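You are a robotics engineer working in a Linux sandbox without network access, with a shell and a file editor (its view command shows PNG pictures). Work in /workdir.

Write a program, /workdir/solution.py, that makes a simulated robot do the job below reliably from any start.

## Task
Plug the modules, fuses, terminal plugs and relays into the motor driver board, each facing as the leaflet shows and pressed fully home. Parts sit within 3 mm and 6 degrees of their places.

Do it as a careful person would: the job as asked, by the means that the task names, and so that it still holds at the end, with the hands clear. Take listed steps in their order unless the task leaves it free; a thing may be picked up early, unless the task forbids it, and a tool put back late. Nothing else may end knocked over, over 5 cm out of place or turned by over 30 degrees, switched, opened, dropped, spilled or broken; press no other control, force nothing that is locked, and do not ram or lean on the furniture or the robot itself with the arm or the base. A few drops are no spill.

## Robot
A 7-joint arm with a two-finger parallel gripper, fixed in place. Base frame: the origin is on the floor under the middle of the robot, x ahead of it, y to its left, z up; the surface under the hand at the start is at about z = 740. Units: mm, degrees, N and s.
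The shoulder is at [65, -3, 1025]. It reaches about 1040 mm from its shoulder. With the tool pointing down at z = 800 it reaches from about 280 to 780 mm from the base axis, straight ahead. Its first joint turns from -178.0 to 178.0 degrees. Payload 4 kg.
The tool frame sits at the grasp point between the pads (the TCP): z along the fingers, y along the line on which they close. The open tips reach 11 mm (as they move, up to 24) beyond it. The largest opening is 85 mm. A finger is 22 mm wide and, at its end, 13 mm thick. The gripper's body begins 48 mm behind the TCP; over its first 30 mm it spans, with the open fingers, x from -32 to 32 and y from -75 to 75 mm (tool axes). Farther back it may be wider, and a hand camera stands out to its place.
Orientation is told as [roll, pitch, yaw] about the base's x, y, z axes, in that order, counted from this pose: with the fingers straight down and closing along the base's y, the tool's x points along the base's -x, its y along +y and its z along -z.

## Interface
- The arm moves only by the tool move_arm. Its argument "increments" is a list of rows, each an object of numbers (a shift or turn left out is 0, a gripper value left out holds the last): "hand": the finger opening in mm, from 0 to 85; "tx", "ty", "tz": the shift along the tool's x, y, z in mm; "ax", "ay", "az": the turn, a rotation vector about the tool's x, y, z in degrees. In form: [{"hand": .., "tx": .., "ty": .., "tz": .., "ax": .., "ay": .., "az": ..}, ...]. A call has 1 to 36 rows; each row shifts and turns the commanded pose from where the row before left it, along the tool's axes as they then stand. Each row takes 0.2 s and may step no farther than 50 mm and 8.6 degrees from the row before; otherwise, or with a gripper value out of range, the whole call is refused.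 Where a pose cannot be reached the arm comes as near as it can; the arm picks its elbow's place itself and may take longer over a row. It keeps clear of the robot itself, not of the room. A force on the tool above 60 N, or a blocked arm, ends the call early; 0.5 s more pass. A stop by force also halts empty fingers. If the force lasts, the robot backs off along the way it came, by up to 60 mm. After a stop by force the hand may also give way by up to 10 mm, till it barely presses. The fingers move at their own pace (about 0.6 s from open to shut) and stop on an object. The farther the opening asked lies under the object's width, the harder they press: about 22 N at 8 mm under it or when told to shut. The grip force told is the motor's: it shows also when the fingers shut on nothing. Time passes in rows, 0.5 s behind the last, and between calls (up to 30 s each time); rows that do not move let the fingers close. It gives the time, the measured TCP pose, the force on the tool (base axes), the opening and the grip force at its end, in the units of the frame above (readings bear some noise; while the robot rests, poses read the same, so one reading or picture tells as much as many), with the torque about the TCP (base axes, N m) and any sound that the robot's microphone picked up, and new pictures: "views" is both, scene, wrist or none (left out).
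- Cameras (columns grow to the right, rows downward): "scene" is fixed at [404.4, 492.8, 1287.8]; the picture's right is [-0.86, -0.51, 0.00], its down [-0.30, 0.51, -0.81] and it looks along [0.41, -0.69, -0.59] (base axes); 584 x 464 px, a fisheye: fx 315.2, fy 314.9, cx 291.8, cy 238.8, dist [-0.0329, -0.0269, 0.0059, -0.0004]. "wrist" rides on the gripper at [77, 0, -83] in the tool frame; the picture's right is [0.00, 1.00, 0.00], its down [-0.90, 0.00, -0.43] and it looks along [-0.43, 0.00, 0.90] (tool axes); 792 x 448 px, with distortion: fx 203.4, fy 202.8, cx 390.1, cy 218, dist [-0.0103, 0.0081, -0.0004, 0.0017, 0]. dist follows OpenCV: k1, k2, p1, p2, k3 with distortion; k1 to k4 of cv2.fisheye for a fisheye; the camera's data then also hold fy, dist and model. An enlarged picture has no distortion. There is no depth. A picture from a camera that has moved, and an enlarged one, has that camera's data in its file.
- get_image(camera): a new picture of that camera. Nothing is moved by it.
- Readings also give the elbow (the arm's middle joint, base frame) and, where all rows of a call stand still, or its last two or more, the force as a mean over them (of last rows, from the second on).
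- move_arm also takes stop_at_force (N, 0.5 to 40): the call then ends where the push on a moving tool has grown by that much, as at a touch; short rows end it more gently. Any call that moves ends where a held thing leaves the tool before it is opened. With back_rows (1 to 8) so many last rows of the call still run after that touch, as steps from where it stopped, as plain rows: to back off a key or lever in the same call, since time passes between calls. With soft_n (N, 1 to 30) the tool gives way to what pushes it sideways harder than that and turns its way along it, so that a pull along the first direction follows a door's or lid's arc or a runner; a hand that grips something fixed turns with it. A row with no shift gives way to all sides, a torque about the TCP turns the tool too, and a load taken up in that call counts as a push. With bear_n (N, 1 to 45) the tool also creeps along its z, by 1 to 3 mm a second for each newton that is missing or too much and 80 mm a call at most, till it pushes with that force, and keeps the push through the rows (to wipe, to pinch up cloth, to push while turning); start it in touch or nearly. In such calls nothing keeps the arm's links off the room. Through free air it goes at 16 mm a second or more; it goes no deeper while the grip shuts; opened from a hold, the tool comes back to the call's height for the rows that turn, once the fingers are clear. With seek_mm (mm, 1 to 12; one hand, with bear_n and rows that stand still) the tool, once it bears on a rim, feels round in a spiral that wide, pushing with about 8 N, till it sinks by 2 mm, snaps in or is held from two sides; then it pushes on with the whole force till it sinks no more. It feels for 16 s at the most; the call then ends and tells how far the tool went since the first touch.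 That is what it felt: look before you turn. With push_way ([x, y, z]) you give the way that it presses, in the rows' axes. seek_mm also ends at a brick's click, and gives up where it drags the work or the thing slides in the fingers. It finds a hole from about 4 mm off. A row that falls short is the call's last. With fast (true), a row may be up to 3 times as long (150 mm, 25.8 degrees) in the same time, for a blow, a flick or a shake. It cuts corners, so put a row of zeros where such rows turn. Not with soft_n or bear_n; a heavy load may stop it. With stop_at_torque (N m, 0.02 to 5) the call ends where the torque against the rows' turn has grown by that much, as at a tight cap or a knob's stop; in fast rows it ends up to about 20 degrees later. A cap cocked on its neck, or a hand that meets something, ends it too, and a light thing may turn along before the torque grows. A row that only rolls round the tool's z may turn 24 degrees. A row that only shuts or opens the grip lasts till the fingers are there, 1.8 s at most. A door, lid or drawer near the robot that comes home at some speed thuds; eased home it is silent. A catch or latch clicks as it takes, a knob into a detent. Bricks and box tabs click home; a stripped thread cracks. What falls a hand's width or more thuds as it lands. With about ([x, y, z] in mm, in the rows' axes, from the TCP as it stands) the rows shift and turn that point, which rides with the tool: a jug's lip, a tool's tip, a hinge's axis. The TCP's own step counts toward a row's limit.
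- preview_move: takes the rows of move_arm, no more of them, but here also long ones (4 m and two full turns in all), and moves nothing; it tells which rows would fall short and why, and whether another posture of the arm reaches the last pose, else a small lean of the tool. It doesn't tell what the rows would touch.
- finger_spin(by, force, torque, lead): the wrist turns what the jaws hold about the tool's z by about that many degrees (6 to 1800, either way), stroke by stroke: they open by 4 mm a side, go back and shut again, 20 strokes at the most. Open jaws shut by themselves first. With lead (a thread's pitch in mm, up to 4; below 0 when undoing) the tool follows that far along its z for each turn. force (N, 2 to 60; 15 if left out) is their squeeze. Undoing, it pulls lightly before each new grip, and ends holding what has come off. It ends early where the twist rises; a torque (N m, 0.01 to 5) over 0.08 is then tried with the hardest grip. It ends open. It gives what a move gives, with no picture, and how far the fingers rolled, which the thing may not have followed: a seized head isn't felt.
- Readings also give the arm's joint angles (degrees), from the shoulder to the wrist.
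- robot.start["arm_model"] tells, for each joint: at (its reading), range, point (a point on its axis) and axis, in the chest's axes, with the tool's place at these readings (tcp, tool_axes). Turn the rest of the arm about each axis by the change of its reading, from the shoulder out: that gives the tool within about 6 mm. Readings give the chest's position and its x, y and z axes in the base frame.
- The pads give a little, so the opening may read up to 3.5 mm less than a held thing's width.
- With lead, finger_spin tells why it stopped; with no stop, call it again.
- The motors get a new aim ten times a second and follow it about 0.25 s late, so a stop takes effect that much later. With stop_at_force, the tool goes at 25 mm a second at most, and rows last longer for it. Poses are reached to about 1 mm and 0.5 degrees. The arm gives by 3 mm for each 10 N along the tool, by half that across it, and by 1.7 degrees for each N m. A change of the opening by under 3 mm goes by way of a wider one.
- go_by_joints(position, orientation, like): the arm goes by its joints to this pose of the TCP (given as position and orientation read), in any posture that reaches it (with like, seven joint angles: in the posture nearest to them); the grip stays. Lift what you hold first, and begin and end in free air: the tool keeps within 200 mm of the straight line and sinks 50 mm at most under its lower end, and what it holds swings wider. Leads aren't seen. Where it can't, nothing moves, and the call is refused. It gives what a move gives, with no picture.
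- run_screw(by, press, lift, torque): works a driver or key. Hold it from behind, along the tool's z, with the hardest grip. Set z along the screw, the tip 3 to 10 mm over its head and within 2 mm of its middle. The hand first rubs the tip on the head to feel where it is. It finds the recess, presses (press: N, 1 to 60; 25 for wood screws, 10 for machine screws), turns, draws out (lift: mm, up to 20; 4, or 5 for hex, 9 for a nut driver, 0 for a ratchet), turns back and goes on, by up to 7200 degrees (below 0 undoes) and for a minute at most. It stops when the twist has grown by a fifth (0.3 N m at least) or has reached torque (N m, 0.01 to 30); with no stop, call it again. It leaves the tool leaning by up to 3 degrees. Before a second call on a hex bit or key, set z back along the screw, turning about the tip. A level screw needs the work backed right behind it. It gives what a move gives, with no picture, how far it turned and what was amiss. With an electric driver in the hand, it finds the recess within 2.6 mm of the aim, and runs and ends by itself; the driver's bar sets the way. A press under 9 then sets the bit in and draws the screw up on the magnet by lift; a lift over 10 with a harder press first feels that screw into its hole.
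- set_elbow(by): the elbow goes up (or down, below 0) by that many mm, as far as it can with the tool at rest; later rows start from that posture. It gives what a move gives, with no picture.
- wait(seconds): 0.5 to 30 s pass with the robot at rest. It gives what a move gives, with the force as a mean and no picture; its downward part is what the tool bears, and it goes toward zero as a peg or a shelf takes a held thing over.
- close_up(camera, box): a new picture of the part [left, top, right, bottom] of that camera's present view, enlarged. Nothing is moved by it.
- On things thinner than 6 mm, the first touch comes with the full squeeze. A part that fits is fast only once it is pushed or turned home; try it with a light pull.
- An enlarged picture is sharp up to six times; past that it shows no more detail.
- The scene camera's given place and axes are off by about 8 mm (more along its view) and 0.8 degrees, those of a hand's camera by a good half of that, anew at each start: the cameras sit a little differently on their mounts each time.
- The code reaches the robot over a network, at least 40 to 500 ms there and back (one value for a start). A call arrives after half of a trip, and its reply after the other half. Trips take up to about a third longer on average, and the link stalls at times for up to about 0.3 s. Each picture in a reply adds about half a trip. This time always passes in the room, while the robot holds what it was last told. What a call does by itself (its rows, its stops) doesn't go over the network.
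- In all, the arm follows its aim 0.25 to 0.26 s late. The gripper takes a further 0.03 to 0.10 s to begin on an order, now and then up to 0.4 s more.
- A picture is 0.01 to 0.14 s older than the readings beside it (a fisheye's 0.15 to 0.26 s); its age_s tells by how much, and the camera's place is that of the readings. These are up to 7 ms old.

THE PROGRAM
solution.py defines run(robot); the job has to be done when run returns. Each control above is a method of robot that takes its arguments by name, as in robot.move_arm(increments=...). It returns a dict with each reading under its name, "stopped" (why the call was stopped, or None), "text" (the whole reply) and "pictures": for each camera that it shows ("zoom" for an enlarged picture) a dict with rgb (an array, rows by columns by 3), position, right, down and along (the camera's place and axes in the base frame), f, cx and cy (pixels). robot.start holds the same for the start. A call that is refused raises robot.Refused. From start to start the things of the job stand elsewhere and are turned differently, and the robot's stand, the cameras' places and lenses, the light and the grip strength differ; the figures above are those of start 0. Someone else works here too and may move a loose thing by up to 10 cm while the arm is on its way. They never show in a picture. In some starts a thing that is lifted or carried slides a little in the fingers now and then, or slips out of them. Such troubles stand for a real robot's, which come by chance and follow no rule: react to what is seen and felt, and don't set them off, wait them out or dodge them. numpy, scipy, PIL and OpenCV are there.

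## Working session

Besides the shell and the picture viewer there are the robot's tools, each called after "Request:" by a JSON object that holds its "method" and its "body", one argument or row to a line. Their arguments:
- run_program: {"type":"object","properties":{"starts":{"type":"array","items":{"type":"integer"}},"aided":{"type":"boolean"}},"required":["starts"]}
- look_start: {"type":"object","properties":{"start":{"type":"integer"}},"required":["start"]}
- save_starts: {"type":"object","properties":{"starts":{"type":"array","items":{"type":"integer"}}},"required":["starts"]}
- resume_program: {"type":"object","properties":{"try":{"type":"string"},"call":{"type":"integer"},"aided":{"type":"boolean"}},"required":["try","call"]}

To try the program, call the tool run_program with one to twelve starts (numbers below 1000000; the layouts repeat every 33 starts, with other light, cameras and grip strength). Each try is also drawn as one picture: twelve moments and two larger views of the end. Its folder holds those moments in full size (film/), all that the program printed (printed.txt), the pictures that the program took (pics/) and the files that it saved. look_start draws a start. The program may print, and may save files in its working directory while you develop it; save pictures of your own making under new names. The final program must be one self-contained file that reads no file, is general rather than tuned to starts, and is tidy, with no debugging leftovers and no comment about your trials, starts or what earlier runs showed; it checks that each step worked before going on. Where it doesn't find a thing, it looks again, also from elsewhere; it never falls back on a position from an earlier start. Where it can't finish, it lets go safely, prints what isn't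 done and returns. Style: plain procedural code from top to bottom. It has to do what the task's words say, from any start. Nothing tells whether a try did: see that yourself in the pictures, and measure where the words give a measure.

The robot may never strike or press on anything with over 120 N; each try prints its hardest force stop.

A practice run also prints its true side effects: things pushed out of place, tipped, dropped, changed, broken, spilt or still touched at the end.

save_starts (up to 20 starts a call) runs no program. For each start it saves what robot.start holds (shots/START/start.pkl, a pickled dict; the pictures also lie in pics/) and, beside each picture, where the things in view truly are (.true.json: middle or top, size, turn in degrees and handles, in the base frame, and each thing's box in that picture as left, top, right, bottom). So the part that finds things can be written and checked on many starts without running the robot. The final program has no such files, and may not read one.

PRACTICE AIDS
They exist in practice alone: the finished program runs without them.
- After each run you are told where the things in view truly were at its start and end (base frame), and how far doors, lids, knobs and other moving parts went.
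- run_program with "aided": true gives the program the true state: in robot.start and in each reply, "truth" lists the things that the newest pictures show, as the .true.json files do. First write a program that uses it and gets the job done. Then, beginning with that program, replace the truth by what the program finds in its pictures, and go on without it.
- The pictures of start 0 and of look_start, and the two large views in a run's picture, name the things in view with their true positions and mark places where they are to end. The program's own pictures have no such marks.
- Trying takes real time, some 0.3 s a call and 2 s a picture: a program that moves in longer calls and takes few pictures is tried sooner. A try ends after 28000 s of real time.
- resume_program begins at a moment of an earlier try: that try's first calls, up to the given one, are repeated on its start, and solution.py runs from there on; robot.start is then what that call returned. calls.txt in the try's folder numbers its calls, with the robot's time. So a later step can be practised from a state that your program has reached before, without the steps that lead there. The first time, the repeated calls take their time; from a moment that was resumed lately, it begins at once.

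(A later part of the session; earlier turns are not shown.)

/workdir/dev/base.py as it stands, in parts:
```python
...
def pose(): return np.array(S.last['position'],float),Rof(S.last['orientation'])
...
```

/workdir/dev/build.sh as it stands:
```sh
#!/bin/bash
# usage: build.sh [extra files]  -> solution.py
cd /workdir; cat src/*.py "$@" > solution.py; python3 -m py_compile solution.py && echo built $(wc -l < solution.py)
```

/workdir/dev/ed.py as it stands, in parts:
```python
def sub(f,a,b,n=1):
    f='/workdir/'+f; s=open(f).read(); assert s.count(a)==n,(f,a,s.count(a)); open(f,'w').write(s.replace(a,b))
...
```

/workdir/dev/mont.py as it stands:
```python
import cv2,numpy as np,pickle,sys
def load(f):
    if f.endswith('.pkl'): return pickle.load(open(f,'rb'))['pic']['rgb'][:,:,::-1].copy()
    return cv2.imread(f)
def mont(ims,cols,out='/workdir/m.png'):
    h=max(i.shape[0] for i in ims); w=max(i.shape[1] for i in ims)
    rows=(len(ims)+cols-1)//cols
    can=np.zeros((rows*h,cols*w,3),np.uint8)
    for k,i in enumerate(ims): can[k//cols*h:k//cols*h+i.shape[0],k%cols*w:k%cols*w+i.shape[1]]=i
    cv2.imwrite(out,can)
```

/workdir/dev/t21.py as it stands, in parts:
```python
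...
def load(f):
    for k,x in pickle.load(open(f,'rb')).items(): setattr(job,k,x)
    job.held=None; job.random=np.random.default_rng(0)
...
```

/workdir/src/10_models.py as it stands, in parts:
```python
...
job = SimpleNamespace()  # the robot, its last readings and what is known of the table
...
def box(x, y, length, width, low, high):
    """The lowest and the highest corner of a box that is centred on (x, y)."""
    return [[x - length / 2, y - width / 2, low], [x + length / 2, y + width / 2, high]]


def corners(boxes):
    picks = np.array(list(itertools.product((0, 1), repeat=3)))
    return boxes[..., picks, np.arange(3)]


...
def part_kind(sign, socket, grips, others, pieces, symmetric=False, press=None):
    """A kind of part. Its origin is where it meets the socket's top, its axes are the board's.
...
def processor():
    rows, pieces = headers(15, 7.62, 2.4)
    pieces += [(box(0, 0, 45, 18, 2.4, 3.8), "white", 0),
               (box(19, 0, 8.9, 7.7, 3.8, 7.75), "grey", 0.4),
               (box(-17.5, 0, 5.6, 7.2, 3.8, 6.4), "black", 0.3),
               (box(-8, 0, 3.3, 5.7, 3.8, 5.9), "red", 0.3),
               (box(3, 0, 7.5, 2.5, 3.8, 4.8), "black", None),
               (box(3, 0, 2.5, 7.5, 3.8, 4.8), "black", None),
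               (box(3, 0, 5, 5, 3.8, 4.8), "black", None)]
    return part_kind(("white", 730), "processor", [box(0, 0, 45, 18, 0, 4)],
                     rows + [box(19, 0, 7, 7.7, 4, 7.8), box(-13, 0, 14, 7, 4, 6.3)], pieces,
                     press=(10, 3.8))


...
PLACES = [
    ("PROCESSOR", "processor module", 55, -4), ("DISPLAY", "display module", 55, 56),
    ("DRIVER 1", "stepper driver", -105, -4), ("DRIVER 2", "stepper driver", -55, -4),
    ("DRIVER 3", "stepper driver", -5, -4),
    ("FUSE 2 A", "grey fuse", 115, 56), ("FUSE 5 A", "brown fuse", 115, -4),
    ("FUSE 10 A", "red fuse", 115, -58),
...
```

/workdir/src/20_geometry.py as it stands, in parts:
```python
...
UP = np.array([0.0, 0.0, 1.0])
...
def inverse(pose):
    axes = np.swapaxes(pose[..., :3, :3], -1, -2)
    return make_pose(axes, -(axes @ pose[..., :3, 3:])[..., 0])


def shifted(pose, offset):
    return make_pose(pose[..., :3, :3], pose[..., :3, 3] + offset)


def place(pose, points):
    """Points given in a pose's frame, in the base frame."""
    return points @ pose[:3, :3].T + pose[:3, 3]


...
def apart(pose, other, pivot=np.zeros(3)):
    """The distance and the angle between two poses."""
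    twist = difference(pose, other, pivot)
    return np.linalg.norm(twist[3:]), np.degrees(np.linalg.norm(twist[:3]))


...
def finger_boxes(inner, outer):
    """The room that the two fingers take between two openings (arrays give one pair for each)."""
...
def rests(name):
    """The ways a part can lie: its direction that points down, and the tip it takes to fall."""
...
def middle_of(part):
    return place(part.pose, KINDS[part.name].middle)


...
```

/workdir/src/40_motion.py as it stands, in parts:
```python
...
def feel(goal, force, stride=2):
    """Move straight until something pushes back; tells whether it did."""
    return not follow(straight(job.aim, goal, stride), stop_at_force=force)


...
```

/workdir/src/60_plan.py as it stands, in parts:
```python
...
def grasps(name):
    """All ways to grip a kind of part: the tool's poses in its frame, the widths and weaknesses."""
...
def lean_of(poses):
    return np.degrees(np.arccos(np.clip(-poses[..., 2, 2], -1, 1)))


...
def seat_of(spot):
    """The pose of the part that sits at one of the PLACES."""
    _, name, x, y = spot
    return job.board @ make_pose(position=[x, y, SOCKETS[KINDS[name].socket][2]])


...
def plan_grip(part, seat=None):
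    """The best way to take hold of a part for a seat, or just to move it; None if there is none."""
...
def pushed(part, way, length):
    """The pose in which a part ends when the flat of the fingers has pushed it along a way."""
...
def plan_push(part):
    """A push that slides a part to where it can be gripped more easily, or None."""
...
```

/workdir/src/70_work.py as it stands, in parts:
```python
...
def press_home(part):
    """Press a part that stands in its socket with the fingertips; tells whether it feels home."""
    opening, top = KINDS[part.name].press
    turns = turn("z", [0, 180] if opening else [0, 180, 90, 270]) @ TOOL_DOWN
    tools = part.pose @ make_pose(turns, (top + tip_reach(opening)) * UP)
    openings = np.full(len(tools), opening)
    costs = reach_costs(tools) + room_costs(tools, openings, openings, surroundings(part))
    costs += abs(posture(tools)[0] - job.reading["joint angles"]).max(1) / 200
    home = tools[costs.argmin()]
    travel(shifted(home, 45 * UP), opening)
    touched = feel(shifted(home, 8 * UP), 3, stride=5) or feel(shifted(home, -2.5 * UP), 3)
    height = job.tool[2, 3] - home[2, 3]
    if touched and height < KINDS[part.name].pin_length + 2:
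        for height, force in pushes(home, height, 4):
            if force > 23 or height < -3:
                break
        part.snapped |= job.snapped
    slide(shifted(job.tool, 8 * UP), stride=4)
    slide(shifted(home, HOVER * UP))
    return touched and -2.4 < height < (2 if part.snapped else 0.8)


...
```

```bash
cd /workdir; grep -n -B6 -A6 'press_home -> False' runs/035_start51/log.txt | cut -c1-220; echo; awk '$1>1180 && $1<1700' runs/035_start51/log.txt | grep -v search_pose | cut -c1-200
```

```text
125- 817.7    edge_to -> err [-0.4  0.5  0.1] Fz -0.2
126- 822.9    measure_grip -> stepper driver v77 agree 0.90 match 1.6 lead -8 r[-1. -0.  1.] t[ 0.2 -0.8  0.1] open 11.6  TRUE d[1.  0.6 0.8] tilt -0 yaw -1
127- 829.5    measure_grip -> stepper driver v78 agree 0.96 match 1.3 lead 13 r[ 1. -0.  1.] t[0.2 0.3 0.2] open 11.6  TRUE d[ 0.3  0.1 -0.3] tilt +1 yaw -1
128- 835.9    edge_to -> err [ 0.  -0.2  0.1] Fz 1.0
129- 843.8    push_in -> True snap True off [-0.2 -0.1  0.3] | 5.4:2 4.4:6 3.5:7 2.7:9 0.3:8
130- 849.9   looks_home -> ok stepper driver v[79] agree 0.88 match 1.5 lead 174 d [-0.5  0.1  0.1] ang 0.4
131: 861.1   press_home -> False stepper driver snap True | 
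132- 868.9    search_pose -> stepper driver [661.  130.2 767.5] tilt 1 yaw -89 v[80, 81] agree 0.75 match 1.71 lead 128 merit 695
133- 892.4    press_home -> True stepper driver snap False | 0.3:4 -0.1:9 -0.3:15 -0.5:21 -0.9:27
134- 892.4   make_sure -> True
135- 892.4  fill === FUSE 2 A
136- 892.4   plan_grip -> #9 NONE grey fuse [696.9 349.4 746. ] tilt 87 yaw 163
137- 892.4   plan_push -> #10 grey fuse [696.9 349.4 746. ] tilt 87 yaw 163 cost 3.1 PUSH [-0. -1.  0.] L63 lean 12 up [ 0.21  0.   -0.98]
--
301-2015.1    edge_to -> err [-0.2  0.1 -0.1] Fz -0.1
302-2020.2    measure_grip -> wide plug v154 agree 0.79 match 2.0 lead 161 r[ 1.  0. -1.] t[0.1 0.  0.5] open 14.2  TRUE d[-0.1 -0.1  0.6] tilt +1 yaw +1
303-2026.7    measure_grip -> wide plug v155 agree 0.78 match 0.3 lead 108 r[ 1. -0. -0.] t[0.2 0.1 0.3] open 14.2  TRUE d[ 0.4 -0.2 -0. ] tilt -1 yaw +1
304-2034.5    edge_to -> err [-0.4  0.3 -0.1] Fz -0.4
305-2043.8    push_in -> True snap True off [-0.2  0.7  0.8] | 7.8:3 6.7:5 5.4:9 4.9:10 4.4:12 0.8:9
306-2050.2   looks_home -> ok wide plug v[156] agree 0.88 match 0.9 lead 108 d [-0.2 -0.1  0.2] ang 0.7
307:2061.2   press_home -> False wide plug snap True | 
308-2069.7    search_pose -> wide plug [604.9 130.2 766.7] tilt 2 yaw -90 v[157, 158] agree 0.88 match 0.73 lead 98 merit 420
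309-2092.9    press_home -> True wide plug snap False | 0.4:5 0.2:11 -0.1:19 -0.2:24
310-2092.9   make_sure -> True
311-2092.9  fill === 12 V IN
312-2092.9   plan_grip -> #34 narrow plug [540.  299.7 750. ] tilt 0 yaw 152 cost 2.5  w10 o19 lean 0/0 tried 0
313-2103.3    travel -> JOINTS [  62.   60.   64.   79.  -54.   73. -113.] model [  32.   47.    0.   78.    0.   55. -150.] previews refused 0
--
354-2387.7    edge_to -> err [ 0.2  0.4 -0.3] Fz -0.1
355-2392.9    measure_grip -> relay v177 agree 0.62 match 1.9 lead 436 r[ 0. -0.  0.] t[-0.6 -0.1 -0.1] open 28.0  TRUE d[-0.3 -0.6 -1.1] tilt +0 yaw -0
356-2400.9    measure_grip -> relay v178 agree 0.69 match 1.3 lead 281 r[ 0. -0. -0.] t[-0.5  0.1 -0.4] open 28.0  TRUE d[ 0.  -0.8 -0.2] tilt +0 yaw +0
357-2409.9    edge_to -> err [-0.4  0.4 -0.5] Fz -0.4
358-2422.3    push_in -> True snap True off [ 0.  -0.3 -0.2] | 6.5:2 5.7:5 5.5:6 5.1:11 3.7:12 3.4:14 3.1:16 -0.2:15
359-2428.6   looks_home -> ok relay v[179] agree 0.74 match 2.6 lead 1048 d [-0.  -0.1  0.5] ang 0.8
360:2440.1   press_home -> False relay snap True | 
361-2447.1    search_pose -> relay [721.  129.7 780.1] tilt 0 yaw -91 v[180, 181] agree 0.79 match 2.35 lead 898 merit 3120
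362-2475.8    press_home -> True relay snap False | 0.1:4 0.1:8 0.1:12 0.1:15 0.0:22 0.0:26
363-2475.8   make_sure -> True
364-2475.8  review 
365-2486.9   travel -> JOINTS [ 60.  77.  61.  44. -18.  84. -98.] model [  43.   69.    0.   42.   38.   88. -121.] previews refused 0
366-2503.0   looks_home -> ok processor module v[186, 184, 187] agree 0.92 match 2.3 lead 691 d [-0.1 -0.  -0. ] ang 0.8

1193.3   press_home -> True brown fuse snap False | 0.0:3 -0.3:11 -0.4:16 -0.6:19
1193.3  fill === FUSE 10 A
1193.3   plan_grip -> #16 NONE red fuse [765.1 162.  744.9] tilt 97 yaw -47
1193.3   plan_push -> #17 red fuse [765.1 162.  744.9] tilt 97 yaw -47 cost 2.4 PUSH [-0. -1.  0.] L35 lean 7 up [ 0.12  0.   -0.99]
1226.6   edge_to -> err [-0.5 -0.5 -0.4] Fz -0.2
1229.9   pushed -> length 33.6 expect [765.09 128.43 744.79] yaw -90
1241.2   inspect -> FOUND red fuse [771.1 135.7 742. ] tilt 87 yaw 3 lead 277 TRUE d[0.1 0.7 0. ] tilt -0 yaw -0
1241.2   plan_grip -> #18 NONE red fuse [771.1 135.7 742. ] tilt 87 yaw 3
1241.2   plan_push -> #19 red fuse [771.1 135.7 742. ] tilt 87 yaw 3 cost 3.7 PUSH [ 0.26 -0.97  0.  ] L70 lean 12 up [ 0.1  -0.19 -0.98]
1273.7   edge_to -> err [ 0.3 -0.2  0.2] Fz 1.2
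1279.4   pushed -> length 69.4 expect [789.05  68.65 742.04] yaw 15
1291.1   inspect -> FOUND red fuse [772.   86.3 742. ] tilt 87 yaw -43 lead 318 TRUE d[-0.   0.3  0. ] tilt -0 yaw -1
1291.1   plan_grip -> #20 NONE red fuse [772.   86.3 742. ] tilt 87 yaw -43
1291.1   plan_push -> #21 red fuse [772.   86.3 742. ] tilt 87 yaw -43 cost 6.1 PUSH [ 0.26 -0.97  0.  ] L7 lean 24 up [-0.38 -0.13 -0.91]
1331.0   edge_to -> err [-0.4  0.1  0.3] Fz 0.1
1332.6   pushed -> length 7.7 expect [773.97  78.83 742.04] yaw -75
1343.6   inspect -> FOUND red fuse [773.3  80.5 742. ] tilt 87 yaw -43 lead 298 TRUE d[0.3 0.5 0. ] tilt -0 yaw +0
1343.6   plan_grip -> #22 NONE red fuse [773.3  80.5 742. ] tilt 87 yaw -43
1343.6   plan_push -> #23 red fuse [773.3  80.5 742. ] tilt 87 yaw -43 cost 5.4 PUSH [ 0.5  -0.87  0.  ] L35 lean 22 up [ 0.3  -0.22 -0.93]
1384.6   edge_to -> err [ 0.5 -1.1  0.9] Fz 7.5
1386.5   pushed -> length 4.6 expect [775.53  76.51 742.04] yaw -60
1396.9   inspect -> FOUND red fuse [774.8  76.2 742. ] tilt 87 yaw 135 lead 286 TRUE d[-0.2  0.2  0. ] tilt -0 yaw -0
1396.9   plan_grip -> #24 NONE red fuse [774.8  76.2 742. ] tilt 87 yaw -45
1396.9   plan_push -> #25 red fuse [774.8  76.2 742. ] tilt 87 yaw -45 cost 7.7 PUSH [-0.26  0.97  0.  ] L7 lean 8 up [-0.14  0.   -0.99]
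1435.5   edge_to -> err [0.6 0.2 0.2] Fz 2.5
1437.3   pushed -> length 5.1 expect [773.45  81.08 742.04] yaw -75
1449.5   inspect -> FOUND red fuse [774.5  77.8 742.1] tilt 87 yaw -46 lead 218 TRUE d[ 0.5 -0.2  0.1] tilt -0 yaw -0
1449.5   plan_grip -> #26 NONE red fuse [774.5  77.8 742.1] tilt 87 yaw -46
1449.5   plan_push -> #27 red fuse [774.5  77.8 742.1] tilt 87 yaw -46 cost 5.5 PUSH [ 0.5  -0.87  0.  ] L35 lean 23 up [-0.27  0.29 -0.92]
1485.4   edge_to -> err [-0.2 -0.   0. ] Fz 2.6
1487.2   pushed -> length 8.6 expect [778.82  70.34 742.04] yaw -60
1499.1   inspect -> FOUND red fuse [776.3  71.6 742. ] tilt 87 yaw -52 lead 345 TRUE d[-0.7  0.6  0. ] tilt -0 yaw +0
1499.1   plan_grip -> #28 red fuse [776.3  71.6 742. ] tilt 87 yaw -52 cost 16.5 ASIDE w19 o28 lean 11/98 tried 6
1515.5    shift_seen -> [ 0.13 -0.26 -0.  ] v109 agree 0.92
1527.2    edge_to -> err [ 0.1  0.  -0.5] Fz -0.4
1532.3    measure_grip -> red fuse v110 agree 0.92 match 1.9 lead 70 r[-1. -0.  0.] t[-0.2 -0.3  0.2] open 19.5  TRUE d[-0.7 -0.5 -1.3] tilt +0 yaw -0
1539.1    measure_grip -> red fuse v111 agree 0.94 match 1.7 lead 70 r[-1. -0.  0.] t[-0.2 -0.1  0.1] open 19.5  TRUE d[-1.  -0.1 -0.9] tilt +1 yaw +0
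1561.1    inspect -> FOUND red fuse [472.6  -1.4 741.7] tilt 86 yaw -40 lead 229 TRUE d[-0.4  0.6 -0.3] tilt -1 yaw +0
1561.1   put_aside -> red fuse [472.1  -1.9 742.6] tilt 87 yaw -40
1561.1   plan_grip -> #29 red fuse [472.6  -1.4 741.7] tilt 86 yaw -40 cost 11.1  w19 o28 lean 56/30 tried 7
1572.5    shift_seen -> [ 0.07 -0.03  0.  ] v114 agree 0.91
1582.7    edge_to -> err [-0.4  0.1  0.1] Fz 0.0
1587.9    measure_grip -> red fuse v115 agree 0.84 match 2.0 lead 70 r[-2.  0.  1.] t[0.8 0.2 0.6] open 18.9  TRUE d[ 0.3 -0.2 -1. ] tilt -2 yaw -0
1587.9    travel SETBACK there is no free way for the arm short 0
1587.9   get_free 
1616.5   inspect -> FOUND red fuse [470.5  -1.5 742.3] tilt 90 yaw -42 lead 236 TRUE d[-0.5  0.5  0.3] tilt +3 yaw -0
1616.5   survey ()
1656.0    inspect -> FOUND relay [547.4 392.4 760.8] tilt 0 yaw -175 lead 944 TRUE d[ 0.4  0.4 -0.2] tilt +0 yaw -0
1672.4    inspect -> FOUND narrow plug [540.  299.7 750. ] tilt 0 yaw 152 lead 174 TRUE d[-0.  -0.3 -0. ] tilt +0 yaw +0
1686.8    inspect -> FOUND wide plug [507.1  93.5 750.5] tilt 1 yaw 66 lead 233 TRUE d[ 0.1 -0.5  0.5] tilt +1 yaw -0
```

```bash
cd /workdir; awk '$1>330 && $1<760' runs/035_start42/log.txt | cut -c1-220
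```

```text
 339.3    travel -> JOINTS [112.  74.  61. 111.   9.  16. -99.] model [  98.   61.   35.  109.   66.   33. -149.] previews refused 0
 339.3    shift_seen -> [-0.08  0.15 -0.  ] v46 agree 0.92
 346.9    edge_to -> err [-0.4 -0.1 -0.5] Fz -0.9
 351.0    measure_grip -> processor module v47 agree 0.91 match 2.1 lead 17 r[ 2.  0. -0.] t[ 0.  -0.4  0.6] open 45.2  TRUE d[ 0.5 -0.3 -0.2] tilt -0 yaw -0
 360.2    measure_grip -> processor module v48 agree 0.94 match 0.1 lead 4 r[ 2.  0. -0.] t[ 0.2 -0.3  0.4] open 45.2  TRUE d[0.6 0.2 0.1] tilt -0 yaw +0
 377.0     search_pose -> processor module [374.6 370.3 748.7] tilt 88 yaw -141 v[49, 50] agree 0.92 match 1.22 lead 132 merit 1043
 377.0     search_pose -> display module [375.  362.9 747.1] tilt 81 yaw 39 v[49, 50] agree 0.42 match -0.29 lead 243 merit 179
 377.0     search_pose -> grey fuse [379.7 374.5 749.3] tilt 90 yaw -3 v[49, 50] agree 0.40 match 0.78 lead 10 merit 236
 377.0     search_pose -> brown fuse [378.9 370.2 750.6] tilt 147 yaw -134 v[49, 50] agree 0.47 match 0.37 lead 18 merit 153
 377.0    inspect -> FOUND processor module [374.6 370.3 748.7] tilt 88 yaw -141 lead 132 TRUE d[-0.4  0.3 -0.3] tilt +0 yaw +0
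 377.0   put_aside -> processor module [374.6 370.7 749.2] tilt 90 yaw -140
 377.0   plan_grip -> #2 processor module [374.6 370.3 748.7] tilt 88 yaw -141 cost 5.8  w45 o54 lean 58/30 tried 1
 400.3    shift_seen -> [ 0.31 -0.01  0.  ] v51 agree 0.91
 409.1    edge_to -> err [0.6 0.1 0.6] Fz 0.9
 413.3    measure_grip -> processor module v52 agree 0.83 match 2.0 lead 163 r[-0.  0.  0.] t[ 0.  -0.5  0.1] open 46.0  TRUE d[ 0.2  0.2 -0.7] tilt -0 yaw +0
 419.7     note -> HEARD None STOPPED stopped in row 17: the held thing left the tool; the commanded pose is now the measured on F [0.5, -3.5, -0.9] open 35.5
 419.7    travel SETBACK it slipped out of the fingers short 0
 419.7   get_free 
 419.7   search_for ('processor module', array([537.82, 142.01, 812.3 ]))
 428.4      search_pose -> processor module [464.6 281.7 747.3] tilt 178 yaw -142 v[54, 55] agree 0.71 match 2.34 lead 27 merit 2268
 428.4      search_pose -> display module [470.3 282.6 753.6] tilt 38 yaw -148 v[54, 55] agree 0.28 match -0.15 lead 142 merit 258
 428.4      search_pose -> grey fuse [453.8 274.2 745.6] tilt 90 yaw -137 v[54, 55] agree 0.50 match 2.05 lead 0 merit 659
 428.4      search_pose -> brown fuse [455.6 274.6 748.2] tilt 108 yaw 119 v[54, 55] agree 0.32 match 0.06 lead 30 merit 51
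 445.5      search_pose -> processor module [464.9 281.4 747.3] tilt 174 yaw -142 v[54, 55, 56] agree 0.80 match 2.42 lead 43 merit 2155
 445.5      search_pose -> display module [464.9 279.8 742.1] tilt 12 yaw -141 v[54, 55, 56] agree 0.31 match 0.03 lead 15 merit 422
 445.5      search_pose -> grey fuse [455.9 271.9 746.1] tilt 97 yaw 35 v[54, 55, 56] agree 0.41 match 2.10 lead 24 merit 680
 445.5      search_pose -> brown fuse [458.2 274.5 754.8] tilt 81 yaw -45 v[54, 55, 56] agree 0.33 match -0.12 lead 12 merit 18
 480.1      travel -> JOINTS [  34.   60.   53.   88.  114. -100. -140.] model [  6.  50.   0.  86. -37.  73.  19.] previews refused 0
 480.1      search_pose -> processor module [465.  281.3 747.1] tilt 173 yaw -142 v[55, 56, 57] agree 0.89 match 2.25 lead 12 merit 1912
 480.1      search_pose -> display module [468.2 278.  743.8] tilt 30 yaw -142 v[55, 56, 57] agree 0.33 match -0.02 lead 29 merit 250
 480.1      search_pose -> grey fuse [456.2 271.7 746.9] tilt 92 yaw 21 v[55, 56, 57] agree 0.36 match 1.77 lead 32 merit 543
 480.1      search_pose -> brown fuse [456.1 275.7 745. ] tilt 86 yaw -39 v[55, 56, 57] agree 0.24 match 0.02 lead 15 merit 37
 480.1     inspect -> FOUND processor module [465.  281.3 747.1] tilt 173 yaw -142 lead 12 TRUE d[-0.   0.3  0.1] tilt +0 yaw +0
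 480.1    follow_up -> missing {}
 480.1   plan_grip -> #3 processor module [465.  281.3 747.1] tilt 173 yaw -142 cost 24.7 ASIDE w45 o54 lean 3/172 tried 2
 480.1     unwind UNWIND [34.1, 59.7, 52.7, 87.5, 114.0, -99.5, -139.9]
 515.9     unwind -> [27.8, 13.0, -0.2, 100.9, -0.3, 26.2, 0.4] None
 519.3    shift_seen -> [ 0.07  0.   -0.  ] v58 agree 0.92
 525.9    edge_to -> err [0.6 0.4 0.1] Fz -1.0
 529.1   pick SETBACK the fingers didn't close on it as planned 
 529.1   get_free 
 537.2    search_pose -> processor module [465.1 282.1 747. ] tilt 174 yaw -141 v[59, 60] agree 0.91 match 2.40 lead 55 merit 2334
 537.2    search_pose -> display module [472.1 284.1 754.6] tilt 41 yaw -150 v[59, 60] agree 0.35 match -0.07 lead 68 merit 363
 537.2    search_pose -> grey fuse [456.6 274.  747.1] tilt 105 yaw -137 v[59, 60] agree 0.47 match 2.03 lead 31 merit 681
 537.2    search_pose -> brown fuse [460.4 274.9 751.2] tilt 151 yaw 107 v[59, 60] agree 0.41 match -0.13 lead 3 merit 39
 561.0    search_pose -> processor module [465.  282.1 746.9] tilt 174 yaw -141 v[59, 60, 61] agree 0.91 match 2.43 lead 26 merit 2168
 561.0    search_pose -> display module [468.7 280.4 746.2] tilt 48 yaw 41 v[59, 60, 61] agree 0.23 match -0.16 lead 43 merit 173
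 561.0    search_pose -> grey fuse [458.1 274.7 747.3] tilt 114 yaw -146 v[59, 60, 61] agree 0.35 match 2.04 lead 9 merit 651
 561.0    search_pose -> brown fuse [456.4 283.1 749.3] tilt 180 yaw 40 v[59, 60, 61] agree 0.48 match -0.26 lead 3 merit 0
 586.0    search_pose -> processor module [465.1 282.  746.8] tilt 174 yaw -141 v[60, 61, 62] agree 0.89 match 2.28 lead 31 merit 1883
 586.0    search_pose -> display module [469.8 282.9 741.8] tilt 19 yaw 44 v[60, 61, 62] agree 0.30 match -0.02 lead 131 merit 373
 586.0    search_pose -> grey fuse [456.1 272.1 745.9] tilt 92 yaw -158 v[60, 61, 62] agree 0.33 match 1.79 lead 12 merit 529
 586.0    search_pose -> brown fuse [458.7 271.4 747.3] tilt 100 yaw -94 v[60, 61, 62] agree 0.27 match -0.22 lead 14 merit -16
 586.0   inspect -> FOUND processor module [465.1 282.  746.8] tilt 174 yaw -141 lead 31 TRUE d[ 0.1  0.  -0.2] tilt -0 yaw +0
 586.0   plan_grip -> #4 processor module [465.1 282.  746.8] tilt 174 yaw -141 cost 26.8 ASIDE w45 o54 lean 10/165 tried 3
 617.6    travel -> JOINTS [ -4.  63. -68.  89.  51.  67.  58.] model [ 30.  42.   0.  91. -11.  51. 107.] previews refused 0
 617.6    shift_seen -> [-0.03 -0.1  -0.  ] v63 agree 0.92
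 625.3    edge_to -> err [ 0.4 -0.2  0.7] Fz 0.3
 628.7   pick SETBACK the fingers didn't close on it as planned 
 628.7   get_free 
 638.7    search_pose -> processor module [464.9 281.8 747.2] tilt 175 yaw -143 v[64, 65] agree 0.82 match 2.41 lead 24 merit 2253
 638.7    search_pose -> display module [466.2 281.8 753.4] tilt 90 yaw 38 v[64, 65] agree 0.29 match -0.33 lead 36 merit 110
 638.7    search_pose -> grey fuse [456.6 272.  745.7] tilt 111 yaw 37 v[64, 65] agree 0.45 match 1.93 lead 9 merit 675
 638.7    search_pose -> brown fuse [468.6 290.8 749.3] tilt 180 yaw -147 v[64, 65] agree 0.38 match -0.06 lead 3 merit 30
 662.0    search_pose -> processor module [464.9 281.8 747.1] tilt 174 yaw -143 v[64, 65, 66] agree 0.85 match 2.34 lead 25 merit 2107
 662.0    search_pose -> display module [468.4 280.7 740.9] tilt 20 yaw 37 v[64, 65, 66] agree 0.34 match 0.17 lead 166 merit 575
 662.0    search_pose -> grey fuse [456.7 273.  745.8] tilt 95 yaw -136 v[64, 65, 66] agree 0.40 match 1.85 lead 6 merit 591
 662.0    search_pose -> brown fuse [453.6 273.5 747.9] tilt 89 yaw 116 v[64, 65, 66] agree 0.31 match -0.28 lead 4 merit -15
 689.4    search_pose -> processor module [464.8 281.7 747.1] tilt 174 yaw -143 v[65, 66, 67] agree 0.85 match 2.27 lead 36 merit 1919
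 689.4    search_pose -> display module [466.7 277.  746.3] tilt 27 yaw 47 v[65, 66, 67] agree 0.27 match -0.09 lead 85 merit 308
 689.4    search_pose -> grey fuse [455.4 271.5 747. ] tilt 91 yaw -154 v[65, 66, 67] agree 0.37 match 1.74 lead 18 merit 551
 689.4    search_pose -> brown fuse [454.4 274.  748.2] tilt 81 yaw -52 v[65, 66, 67] agree 0.34 match 0.03 lead 28 merit 53
 689.4   inspect -> FOUND processor module [464.8 281.7 747.1] tilt 174 yaw -143 lead 36 TRUE d[-0.2 -0.3  0.1] tilt -0 yaw +0
 689.4   plan_grip -> #5 processor module [464.8 281.7 747.1] tilt 174 yaw -143 cost 26.0 ASIDE w45 o54 lean 13/173 tried 4
 726.8    shift_seen -> [ 0.09  0.02 -0.  ] v68 agree 0.91
 733.4    edge_to -> err [-0.4  0.2  0.5] Fz 0.8
 736.5   pick SETBACK the fingers didn't close on it as planned 
 736.5   get_free 
 744.8    search_pose -> processor module [465.2 281.4 747. ] tilt 173 yaw -143 v[69, 70] agree 0.82 match 2.31 lead 11 merit 2069
 744.8    search_pose -> display module [467.7 280.8 741.9] tilt 28 yaw 33 v[69, 70] agree 0.31 match 0.15 lead 252 merit 532
 744.8    search_pose -> grey fuse [459.4 273.7 746.1] tilt 89 yaw 11 v[69, 70] agree 0.34 match 1.88 lead 9 merit 617
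 744.8    search_pose -> brown fuse [458.7 276.6 747.5] tilt 163 yaw -22 v[69, 70] agree 0.38 match 0.03 lead 20 merit 56
```

```bash
cd /workdir; ls runs/035_start42 | grep -v '^v[0-9]' | head -50; grep -n -E ' (52[5-9]|62[5-9])\.[0-9]' runs/035_start42/calls.txt | cut -c1-300; awk '$1>744 && $1<900' runs/035_start42/log.txt | grep -v search_pose | cut -c1-220
```

```text
calls.txt
end.pkl
film
film.png
job.pkl
log.txt
pics
plan01.pkl
plan02.pkl
plan03.pkl
plan04.pkl
plan05.pkl
plan06.pkl
plan07.pkl
plan08.pkl
plan09.pkl
plan10.pkl
plan11.pkl
plan12.pkl
plan13.pkl
plan14.pkl
plan15.pkl
plan16.pkl
plan17.pkl
plan18.pkl
plan19.pkl
plan20.pkl
plan21.pkl
plan22.pkl
plan23.pkl
plan24.pkl
plan25.pkl
printed.txt
solution.py
216:216 525.9 s move_arm
217:217 527.5 s move_arm
218:218 529.1 s move_arm
240:240 625.3 s move_arm
241:241 627.1 s move_arm
242:242 628.7 s move_arm
 804.1   inspect -> FOUND processor module [465.1 281.6 746.9] tilt 173 yaw -143 lead 11 TRUE d[ 0.1 -0.4 -0.1] tilt -1 yaw +0
 804.1   plan_grip -> #6 processor module [465.1 281.6 746.9] tilt 173 yaw -143 cost 29.6 ASIDE w45 o54 lean 9/165 tried 5
 841.1    shift_seen -> [-0.08  0.16 -0.  ] v73 agree 0.91
 847.9    edge_to -> err [-0.2  0.  -0.2] Fz -0.4
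 852.0    measure_grip -> processor module v74 agree 0.85 match 2.2 lead 114 r[ 0. -1.  0.] t[-0.  -0.1 -0.4] open 44.1  TRUE d[ 0.5 -1.   1. ] tilt -1 yaw +0
 857.8    measure_grip -> processor module v75 agree 0.89 match 1.7 lead -2 r[ 0. -1.  0.] t[ 0.  -0.1 -0.3] open 44.1  TRUE d[ 0.8 -0.2  0.6] tilt +0 yaw +0
 876.0    inspect -> FOUND processor module [374.7 372.7 746.7] tilt 178 yaw -160 lead 75 TRUE d[-0.3 -0.3  0.7] tilt -0 yaw -0
 876.0   put_aside -> processor module [375.2 372.4 746.9] tilt 178 yaw -160
 876.0   plan_grip -> #7 processor module [374.7 372.7 746.7] tilt 178 yaw -160 cost 19.3 ASIDE w45 o54 lean 45/135 tried 6
 897.1    shift_seen -> [ 0.1   0.33 -0.  ] v78 agree 0.85
```

```bash
cd /workdir/dev; cat > t37.py <<'E'
from lib import *
for n in (3,4,5,6,7):
    for k,x in pickle.load(open(f'/workdir/runs/035_start42/plan{n:02d}.pkl','rb')).items(): setattr(job,k,x)
    job.random=np.random.default_rng(0)
    part=[p for p in job.loose if p.name.startswith('proc')][0]
    b=plan_grip(part,seat_of(PLACES[0]))
    print(n,b.cost,b.width,b.opening,'table',job.table)
    c=corners(finger_boxes(45,45)); 
    for f in c:
        w=place(b.tool,f); l=place(inverse(part.pose),w); i=np.argsort(w[:,2])[:4]; print('   tip heights',w[i,2]-job.table,'in part',l[i].round(1).tolist())
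E
python3 t37.py; sed -n 1,12p ../runs/035_start42/calls.txt; ls ../runs/035_start42/film ../runs/035_start42/pics | head -30
```

```text
3 24.68842062873718 45.0 54.0 table 739.9456479972584
   tip heights [7.04 7.54 7.57 8.07] in part [[22.5, -8.9, 2.9], [22.5, 12.9, 0.0], [35.5, -8.9, 2.9], [35.5, 12.9, 0.0]]
   tip heights [4.68 5.17 5.21 5.7 ] in part [[-35.5, -8.9, 2.9], [-35.5, 12.9, 0.0], [-22.5, -8.9, 2.9], [-22.5, 12.9, 0.0]]
4 26.80636043624598 45.0 54.0 table 739.9456479972584
   tip heights [4.54 5.04 8.13 8.63] in part [[-35.5, -3.0, 2.1], [-22.5, -3.0, 2.1], [-35.5, 18.3, -3.5], [-22.5, 18.3, -3.5]]
   tip heights [ 6.77  7.28 10.37 10.87] in part [[22.5, -3.0, 2.1], [35.5, -3.0, 2.1], [22.5, 18.3, -3.5], [35.5, 18.3, -3.5]]
5 26.040271456480053 45.0 54.0 table 739.9456479972584
   tip heights [ 4.64  5.15  9.65 10.17] in part [[-35.5, 1.1, 1.9], [-22.5, 1.1, 1.9], [-35.5, -20.7, -1.0], [-22.5, -20.7, -1.0]]
   tip heights [ 6.94  7.46 11.96 12.47] in part [[22.5, 1.1, 1.9], [35.5, 1.1, 1.9], [22.5, -20.7, -1.0], [35.5, -20.7, -1.0]]
6 29.590012638178475 45.0 54.0 table 739.9456479972584
   tip heights [ 6.78  7.32 10.08 10.63] in part [[22.5, -9.0, 3.0], [35.5, -9.0, 3.0], [22.5, 12.3, -2.7], [35.5, 12.3, -2.7]]
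   tip heights [4.34 4.89 7.65 8.2 ] in part [[-35.5, -9.0, 3.0], [-22.5, -9.0, 3.0], [-35.5, 12.3, -2.7], [-22.5, 12.3, -2.7]]
7 19.31196767111524 45.0 54.0 table 739.9456479972584
   tip heights [ 1.2   1.69 16.84 17.33] in part [[-35.5, 7.0, 5.1], [-22.5, 7.0, 5.1], [-35.5, -8.5, -10.5], [-22.5, -8.5, -10.5]]
   tip heights [ 3.38  3.87 19.02 19.51] in part [[22.5, 7.0, 5.1], [35.5, 7.0, 5.1], [22.5, -8.5, -10.5], [35.5, -8.5, -10.5]]
1 1.0 s move_arm
2 2.8 s move_arm
3 10.7 s go_by_joints
4 10.7 s preview_move
5 14.1 s move_arm
6 14.2 s close_up
7 14.4 s preview_move
8 16.3 s move_arm
9 16.4 s close_up
10 16.6 s preview_move
11 18.8 s move_arm
12 18.9 s close_up
../runs/035_start42/film:
00_0s.png
01_43s.png
02_98s.png
03_205s.png
04_296s.png
05_420s.png
06_689s.png
07_1003s.png
08_1235s.png
09_1443s.png
10_1773s.png
11_2029s.png

../runs/035_start42/pics:
000_scene.json
000_scene.png
000_wrist.json
000_wrist.png
007_zoom.json
007_zoom.png
011_zoom.json
011_zoom.png
014_zoom.json
014_zoom.png
017_zoom.json
017_zoom.png
021_zoom.json
021_zoom.png
024_zoom.json
```

```bash
cd /workdir; cat > dev/t38.py <<'E'
from lib import *
import re
for d in sorted(glob.glob('/workdir/runs/03[145]_*')):
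  for l in open(d+'/log.txt'):
    m=re.search(r'plan_grip -> #(\d+) processor',l)
    if not m: continue
    for k,x in pickle.load(open(f'{d}/plan{int(m[1]):02d}.pkl','rb')).items(): setattr(job,k,x)
    job.random=np.random.default_rng(0)
    part=[p for p in job.loose if p.name.startswith('proc')][0]
    b=plan_grip(part,seat_of(PLACES[0]))
    if b is None: print(d[-11:],m[1],None); continue
    c=place(inverse(part.pose)@b.tool,corners(finger_boxes(b.width,b.width))[0]); t=c[[1,5]]
    print(d[-11:],m[1],'tilt %3.0f'%np.degrees(np.arccos(part.pose[2,2])),b.action,'cost %.1f w%.0f lean %.0f/%.0f'%(b.cost,b.width,lean_of(b.tool),lean_of(inverse(part.pose)@b.tool)),t.round(1).tolist())
print(len(grasps('processor module').poses),[(d.round(2),round(t)) for d,t in rests('processor module')])
E
export OMP_NUM_THREADS=1; cd dev; python3 t38.py > /tmp/a.txt & sleep 3; cd /workdir; python3 - <<'E'
import sys; sys.path.insert(0,'/workdir/dev')
from ed import *
sub('src/10_models.py','''    return part_kind(("white", 730), "processor", [box(0, 0, 45, 18, 0, 4)],
                     rows + [box(19, 0, 7, 7.7, 4, 7.8), box(-13, 0, 14, 7, 4, 6.3)], pieces,
                     press=(10, 3.8))''','''    others = [box(0, 0, 38.1, 17.75, 0, 1.3), box(19, 0, 7, 7.7, 4, 7.8), box(-13, 0, 14, 7, 4, 6.3)]
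    return part_kind(("white", 730), "processor", [box(0, 0, 45, 18, 1.3, 4)], rows + others,
                     pieces, press=(10, 3.8))'''.replace("17.75","17.7"))
sub('src/70_work.py','feel(shifted(home, 8 * UP), 3, stride=5)','feel(shifted(home, 8 * UP), 6, stride=5)')
E
cd dev; python3 t38.py > /tmp/b.txt; wait; paste -d'\n' /tmp/a.txt /tmp/b.txt
```

```text
031_start13 1 tilt   0 plug cost 2.6 w18 lean 0/0 [[10.9, 9.0, 1.4], [-11.1, 9.0, 1.4]]
031_start13 1 tilt   0 plug cost 2.7 w18 lean 0/0 [[10.9, 9.0, 1.3], [-11.1, 9.0, 1.3]]
031_start14 1 tilt   0 plug cost 2.6 w18 lean 0/0 [[-11.1, -9.0, 1.3], [10.9, -9.0, 1.3]]
031_start14 1 tilt   0 plug cost 2.7 w18 lean 0/0 [[-11.1, -9.0, 1.3], [10.9, -9.0, 1.3]]
031_start15 1 tilt   0 plug cost 2.6 w18 lean 0/0 [[10.9, 9.0, 1.4], [-11.1, 9.0, 1.4]]
031_start15 1 tilt   0 plug cost 2.7 w18 lean 0/0 [[10.9, 9.0, 1.2], [-11.1, 9.0, 1.2]]
031_start18 1 tilt   0 plug cost 2.6 w18 lean 0/0 [[10.9, 9.0, 1.3], [-11.1, 9.0, 1.3]]
031_start18 1 tilt   0 plug cost 2.7 w18 lean 0/0 [[10.9, 9.0, 1.2], [-11.1, 9.0, 1.2]]
031_start18 2 tilt   0 plug cost 2.6 w18 lean 0/0 [[10.9, 9.0, 1.3], [-11.1, 9.0, 1.3]]
031_start18 2 tilt   0 plug cost 2.7 w18 lean 0/0 [[10.9, 9.0, 1.2], [-11.1, 9.0, 1.2]]
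031_start18 3 tilt   0 plug cost 2.6 w18 lean 0/0 [[-11.1, -9.0, 1.3], [10.9, -9.0, 1.3]]
031_start18 3 tilt   0 plug cost 2.7 w18 lean 0/0 [[-11.1, -9.0, 1.2], [10.9, -9.0, 1.2]]
031_start18 4 tilt   0 plug cost 2.7 w45 lean 0/0 [[22.5, -10.9, -0.0], [22.5, 11.1, -0.0]]
031_start18 4 tilt   0 plug cost 3.0 w45 lean 0/0 [[22.5, -10.9, 1.3], [22.5, 11.1, 1.3]]
034_start38 1 tilt   0 plug cost 4.7 w18 lean 15/15 [[4.6, 9.0, 0.4], [-16.6, 9.0, 6.1]]
034_start38 1 tilt   0 plug cost 5.2 w18 lean 15/15 [[2.4, 9.0, 0.4], [-18.9, 9.0, 6.1]]
034_start43 1 tilt   9 plug cost 2.7 w18 lean 9/0 [[10.9, 9.0, 1.3], [-11.1, 9.0, 1.3]]
034_start43 1 tilt   9 plug cost 2.8 w18 lean 9/0 [[10.9, 9.0, 1.3], [-11.1, 9.0, 1.3]]
034_start44 1 tilt   0 plug cost 2.6 w18 lean 0/0 [[-11.1, -9.0, 1.4], [10.9, -9.0, 1.4]]
034_start44 1 tilt   0 plug cost 2.7 w18 lean 0/0 [[-11.1, -9.0, 1.3], [10.9, -9.0, 1.3]]
034_start69 1 tilt   0 plug cost 2.6 w18 lean 0/0 [[10.9, 9.0, 1.4], [-11.1, 9.0, 1.4]]
034_start69 1 tilt   0 plug cost 2.7 w18 lean 0/0 [[10.9, 9.0, 1.2], [-11.1, 9.0, 1.2]]
035_start33 1 tilt   0 plug cost 3.4 w18 lean 8/7 [[8.8, 9.0, 0.9], [-13.0, 9.0, 3.8]]
035_start33 1 tilt   0 plug cost 3.4 w18 lean 8/7 [[8.7, 9.0, 0.9], [-13.1, 9.0, 3.7]]
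035_start33 2 tilt   0 plug cost 3.8 w18 lean 8/8 [[10.8, 9.0, 0.7], [-11.0, 9.0, 3.5]]
035_start33 2 tilt   0 plug cost 3.8 w18 lean 8/8 [[8.7, 9.0, 0.9], [-13.1, 9.0, 3.7]]
035_start42 1 tilt 178 move cost 21.4 w45 lean 60/120 [[22.5, 4.6, 5.3], [22.5, -6.4, -13.8]]
035_start42 1 None
035_start42 2 tilt  88 plug cost 5.8 w45 lean 58/30 [[22.5, -7.2, 3.4], [22.5, 11.8, -7.6]]
035_start42 2 tilt  88 plug cost 6.0 w45 lean 58/30 [[22.5, -7.6, 3.4], [22.5, 11.5, -7.6]]
035_start42 3 tilt 173 move cost 24.7 w45 lean 3/172 [[22.5, 12.9, 0.0], [22.5, -8.9, 2.9]]
035_start42 3 None
035_start42 4 tilt 174 move cost 26.8 w45 lean 10/165 [[-22.5, -3.0, 2.1], [-22.5, 18.3, -3.5]]
035_start42 4 None
035_start42 5 tilt 174 move cost 26.0 w45 lean 13/173 [[-22.5, -20.7, -1.0], [-22.5, 1.1, 1.9]]
035_start42 5 None
035_start42 6 tilt 173 move cost 29.6 w45 lean 9/165 [[22.5, 12.3, -2.7], [22.5, -9.0, 3.0]]
035_start42 6 None
035_start42 7 tilt 178 move cost 19.3 w45 lean 45/135 [[-22.5, -8.5, -10.5], [-22.5, 7.0, 5.1]]
035_start42 7 None
035_start42 8 tilt  88 plug cost 8.8 w45 lean 58/30 [[22.5, -7.2, 3.4], [22.5, 11.8, -7.6]]
035_start42 8 tilt  88 plug cost 9.0 w45 lean 58/30 [[22.5, -7.6, 3.4], [22.5, 11.5, -7.6]]
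035_start51 1 tilt   0 plug cost 2.6 w18 lean 0/0 [[10.9, 9.0, 1.3], [-11.1, 9.0, 1.3]]
035_start51 1 tilt   0 plug cost 2.7 w18 lean 0/0 [[10.9, 9.0, 1.2], [-11.1, 9.0, 1.3]]
035_start75 1 tilt 178 move cost 21.5 w45 lean 60/120 [[22.5, 2.6, 4.1], [22.5, -8.4, -14.9]]
035_start75 1 None
035_start75 2 tilt  90 plug cost 5.8 w45 lean 60/30 [[22.5, -7.2, 3.4], [22.5, 11.8, -7.6]]
035_start75 2 tilt  90 plug cost 6.0 w45 lean 60/30 [[22.5, -7.6, 3.4], [22.5, 11.5, -7.6]]
23252 [(array([-1., -0., -0.]), 5), (array([-0.04,  0.  ,  1.  ]), 36), (array([ 0., -1.,  0.]), 12), (array([ 0.,  0., -1.]), 45), (array([-0.,  1., -0.]), 12), (array([1., 0., 0.]), 5)]
21656 [(array([-1., -0., -0.]), 2), (array([-0.04, -0.  ,  1.  ]), 36), (array([ 0., -1., -0.]), 5), (array([-0.  , -0.99, -0.11]), 2), (array([ 0.,  0., -1.]), 44), (array([-0.  ,  0.99, -0.11]), 2), (array([ 0.,  1., -0.]), 5), (array([ 1.,  0., -0.]), 2)]
```

```bash
cd /workdir; sed -i 's/box(0, 0, 38.1, 17.7, 0, 1.3)/box(0, 0, 38.1, 18, 0, 1.3)/' src/10_models.py; export OMP_NUM_THREADS=1; cd dev; python3 t38.py > /tmp/b.txt; paste -d'\n' /tmp/a.txt /tmp/b.txt | tail -32
```

```text
034_start44 1 tilt   0 plug cost 2.6 w18 lean 0/0 [[-11.1, -9.0, 1.4], [10.9, -9.0, 1.4]]
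034_start44 1 tilt   0 plug cost 2.7 w18 lean 0/0 [[-11.1, -9.0, 1.3], [10.9, -9.0, 1.3]]
034_start69 1 tilt   0 plug cost 2.6 w18 lean 0/0 [[10.9, 9.0, 1.4], [-11.1, 9.0, 1.4]]
034_start69 1 tilt   0 plug cost 2.7 w18 lean 0/0 [[10.9, 9.0, 1.2], [-11.1, 9.0, 1.2]]
035_start33 1 tilt   0 plug cost 3.4 w18 lean 8/7 [[8.8, 9.0, 0.9], [-13.0, 9.0, 3.8]]
035_start33 1 tilt   0 plug cost 3.4 w18 lean 8/7 [[8.7, 9.0, 0.9], [-13.1, 9.0, 3.7]]
035_start33 2 tilt   0 plug cost 3.8 w18 lean 8/8 [[10.8, 9.0, 0.7], [-11.0, 9.0, 3.5]]
035_start33 2 tilt   0 plug cost 3.8 w18 lean 8/8 [[8.7, 9.0, 0.9], [-13.1, 9.0, 3.7]]
035_start42 1 tilt 178 move cost 21.4 w45 lean 60/120 [[22.5, 4.6, 5.3], [22.5, -6.4, -13.8]]
035_start42 1 tilt 178 move cost 22.5 w45 lean 60/120 [[22.5, 2.4, 4.8], [22.5, -8.6, -14.2]]
035_start42 2 tilt  88 plug cost 5.8 w45 lean 58/30 [[22.5, -7.2, 3.4], [22.5, 11.8, -7.6]]
035_start42 2 tilt  88 plug cost 6.0 w45 lean 58/30 [[22.5, -7.6, 3.4], [22.5, 11.5, -7.6]]
035_start42 3 tilt 173 move cost 24.7 w45 lean 3/172 [[22.5, 12.9, 0.0], [22.5, -8.9, 2.9]]
035_start42 3 None
035_start42 4 tilt 174 move cost 26.8 w45 lean 10/165 [[-22.5, -3.0, 2.1], [-22.5, 18.3, -3.5]]
035_start42 4 None
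035_start42 5 tilt 174 move cost 26.0 w45 lean 13/173 [[-22.5, -20.7, -1.0], [-22.5, 1.1, 1.9]]
035_start42 5 None
035_start42 6 tilt 173 move cost 29.6 w45 lean 9/165 [[22.5, 12.3, -2.7], [22.5, -9.0, 3.0]]
035_start42 6 None
035_start42 7 tilt 178 move cost 19.3 w45 lean 45/135 [[-22.5, -8.5, -10.5], [-22.5, 7.0, 5.1]]
035_start42 7 tilt 178 move cost 23.8 w45 lean 60/120 [[22.5, 2.4, 4.8], [22.5, -8.6, -14.2]]
035_start42 8 tilt  88 plug cost 8.8 w45 lean 58/30 [[22.5, -7.2, 3.4], [22.5, 11.8, -7.6]]
035_start42 8 tilt  88 plug cost 9.0 w45 lean 58/30 [[22.5, -7.6, 3.4], [22.5, 11.5, -7.6]]
035_start51 1 tilt   0 plug cost 2.6 w18 lean 0/0 [[10.9, 9.0, 1.3], [-11.1, 9.0, 1.3]]
035_start51 1 tilt   0 plug cost 2.7 w18 lean 0/0 [[10.9, 9.0, 1.2], [-11.1, 9.0, 1.3]]
035_start75 1 tilt 178 move cost 21.5 w45 lean 60/120 [[22.5, 2.6, 4.1], [22.5, -8.4, -14.9]]
035_start75 1 tilt 178 move cost 25.0 w45 lean 60/120 [[22.5, 2.4, 4.8], [22.5, -8.6, -14.2]]
035_start75 2 tilt  90 plug cost 5.8 w45 lean 60/30 [[22.5, -7.2, 3.4], [22.5, 11.8, -7.6]]
035_start75 2 tilt  90 plug cost 6.0 w45 lean 60/30 [[22.5, -7.6, 3.4], [22.5, 11.5, -7.6]]
23252 [(array([-1., -0., -0.]), 5), (array([-0.04,  0.  ,  1.  ]), 36), (array([ 0., -1.,  0.]), 12), (array([ 0.,  0., -1.]), 45), (array([-0.,  1., -0.]), 12), (array([1., 0., 0.]), 5)]
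21656 [(array([-1., -0., -0.]), 2), (array([-0.04, -0.  ,  1.  ]), 36), (array([-0., -1.,  0.]), 12), (array([ 0.,  0., -1.]), 44), (array([ 0.,  1., -0.]), 12), (array([ 1.,  0., -0.]), 2)]
```

```bash
cd /workdir; cat > dev/t39.py <<'E'
from lib import *
for n in (3,4,5,6):
    for k,x in pickle.load(open(f'/workdir/runs/035_start42/plan{n:02d}.pkl','rb')).items(): setattr(job,k,x)
    job.random=np.random.default_rng(0)
    part=[p for p in job.loose if p.name.startswith('proc')][0]
    print('in board frame',place(inverse(job.board),middle_of(part)), [(p.name,middle_of(p).round()) for p in job.loose if apart(p.pose,part.pose)[0]<70])
    b=plan_grip(part,seat_of(PLACES[0]))
    if b is None:
        b=plan_push(part); print(n,'push',b and (b.way,b.length,b.cost,lean_of(b.tool))); 
        if b: 
            part.pose=pushed(part,b.way,b.length); b=plan_grip(part,seat_of(PLACES[0])); print('   then',b and b.cost)
        continue
    c=place(inverse(part.pose)@b.tool,corners(finger_boxes(b.width,b.width))[0]); t=c[[1,5]]
    print(n,b.action,'cost %.1f w%.0f lean %.0f/%.0f'%(b.cost,b.width,lean_of(b.tool),lean_of(inverse(part.pose)@b.tool)),t.round(1).tolist())
E
export OMP_NUM_THREADS=1; cd dev; python3 t39.py > /tmp/a.txt & sleep 3; cd /workdir; sed -i 's/box(0, 0, 38.1, 18, 0, 1.3)/box(0, 0, 38.1, 18, 0, 0.7)/; s/box(0, 0, 45, 18, 1.3, 4)/box(0, 0, 45, 18, 0.7, 4)/' src/10_models.py; cd dev; python3 t39.py > /tmp/b.txt; wait; cat /tmp/a.txt /tmp/b.txt
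```

```text
in board frame [-156.29 -100.33   -6.4 ] [('processor module', array([465., 281., 747.]))]
3 push (array([-1.,  0.,  0.]), 49, np.float64(3.081584996340523), np.float64(0.0))
   then 24.193441243986452
in board frame [-157.02 -100.21   -6.7 ] [('processor module', array([465., 282., 747.]))]
4 push (array([-0.97, -0.26,  0.  ]), 42, np.float64(3.137715561061374), np.float64(14.249976163932908))
   then 22.678580663016643
in board frame [-156.72 -100.46   -6.45] [('processor module', array([465., 282., 747.]))]
5 push (array([-0.97, -0.26,  0.  ]), 42, np.float64(3.0545256910420786), np.float64(14.249976163932908))
   then 22.67834302584813
in board frame [-156.55 -100.21   -6.6 ] [('processor module', array([465., 282., 747.]))]
6 push (array([-1.,  0.,  0.]), 49, np.float64(3.110785546138237), np.float64(0.0))
   then 24.203873713038544
in board frame [-156.29 -100.33   -6.4 ] [('processor module', array([465., 281., 747.]))]
3 push (array([-1.,  0.,  0.]), 49, np.float64(2.698721583157561), np.float64(0.0))
   then 23.64322894450427
in board frame [-157.02 -100.21   -6.7 ] [('processor module', array([465., 282., 747.]))]
4 push (array([-1.,  0.,  0.]), 49, np.float64(2.817431535901773), np.float64(0.0))
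   then 23.669668604544174
in board frame [-156.72 -100.46   -6.45] [('processor module', array([465., 282., 747.]))]
5 push (array([-1.,  0.,  0.]), 49, np.float64(2.732008628669407), np.float64(0.0))
   then 23.655489716228054
in board frame [-156.55 -100.21   -6.6 ] [('processor module', array([465., 282., 747.]))]
6 push (array([-1.,  0.,  0.]), 49, np.float64(2.730096785851956), np.float64(0.0))
   then 23.653662477288652
```

```bash
cd /workdir; sed -i 's/box(0, 0, 38.1, 18, 0, 0.7)/box(0, 0, 38.1, 18, 0, 1.3)/; s/box(0, 0, 45, 18, 0.7, 4)/box(0, 0, 45, 18, 1.3, 4)/' src/10_models.py; grep -n -A3 'others = \[' src/10_models.py; awk 'length>100{print FILENAME":"FNR": "length": "$0}' src/*.py; dev/build.sh; cp -r src src_v8
```

```text
103:    others = [box(0, 0, 38.1, 18, 0, 1.3), box(19, 0, 7, 7.7, 4, 7.8), box(-13, 0, 14, 7, 4, 6.3)]
104-    return part_kind(("white", 730), "processor", [box(0, 0, 45, 18, 1.3, 4)], rows + others,
105-                     pieces, press=(10, 3.8))
106-
built 2421
```

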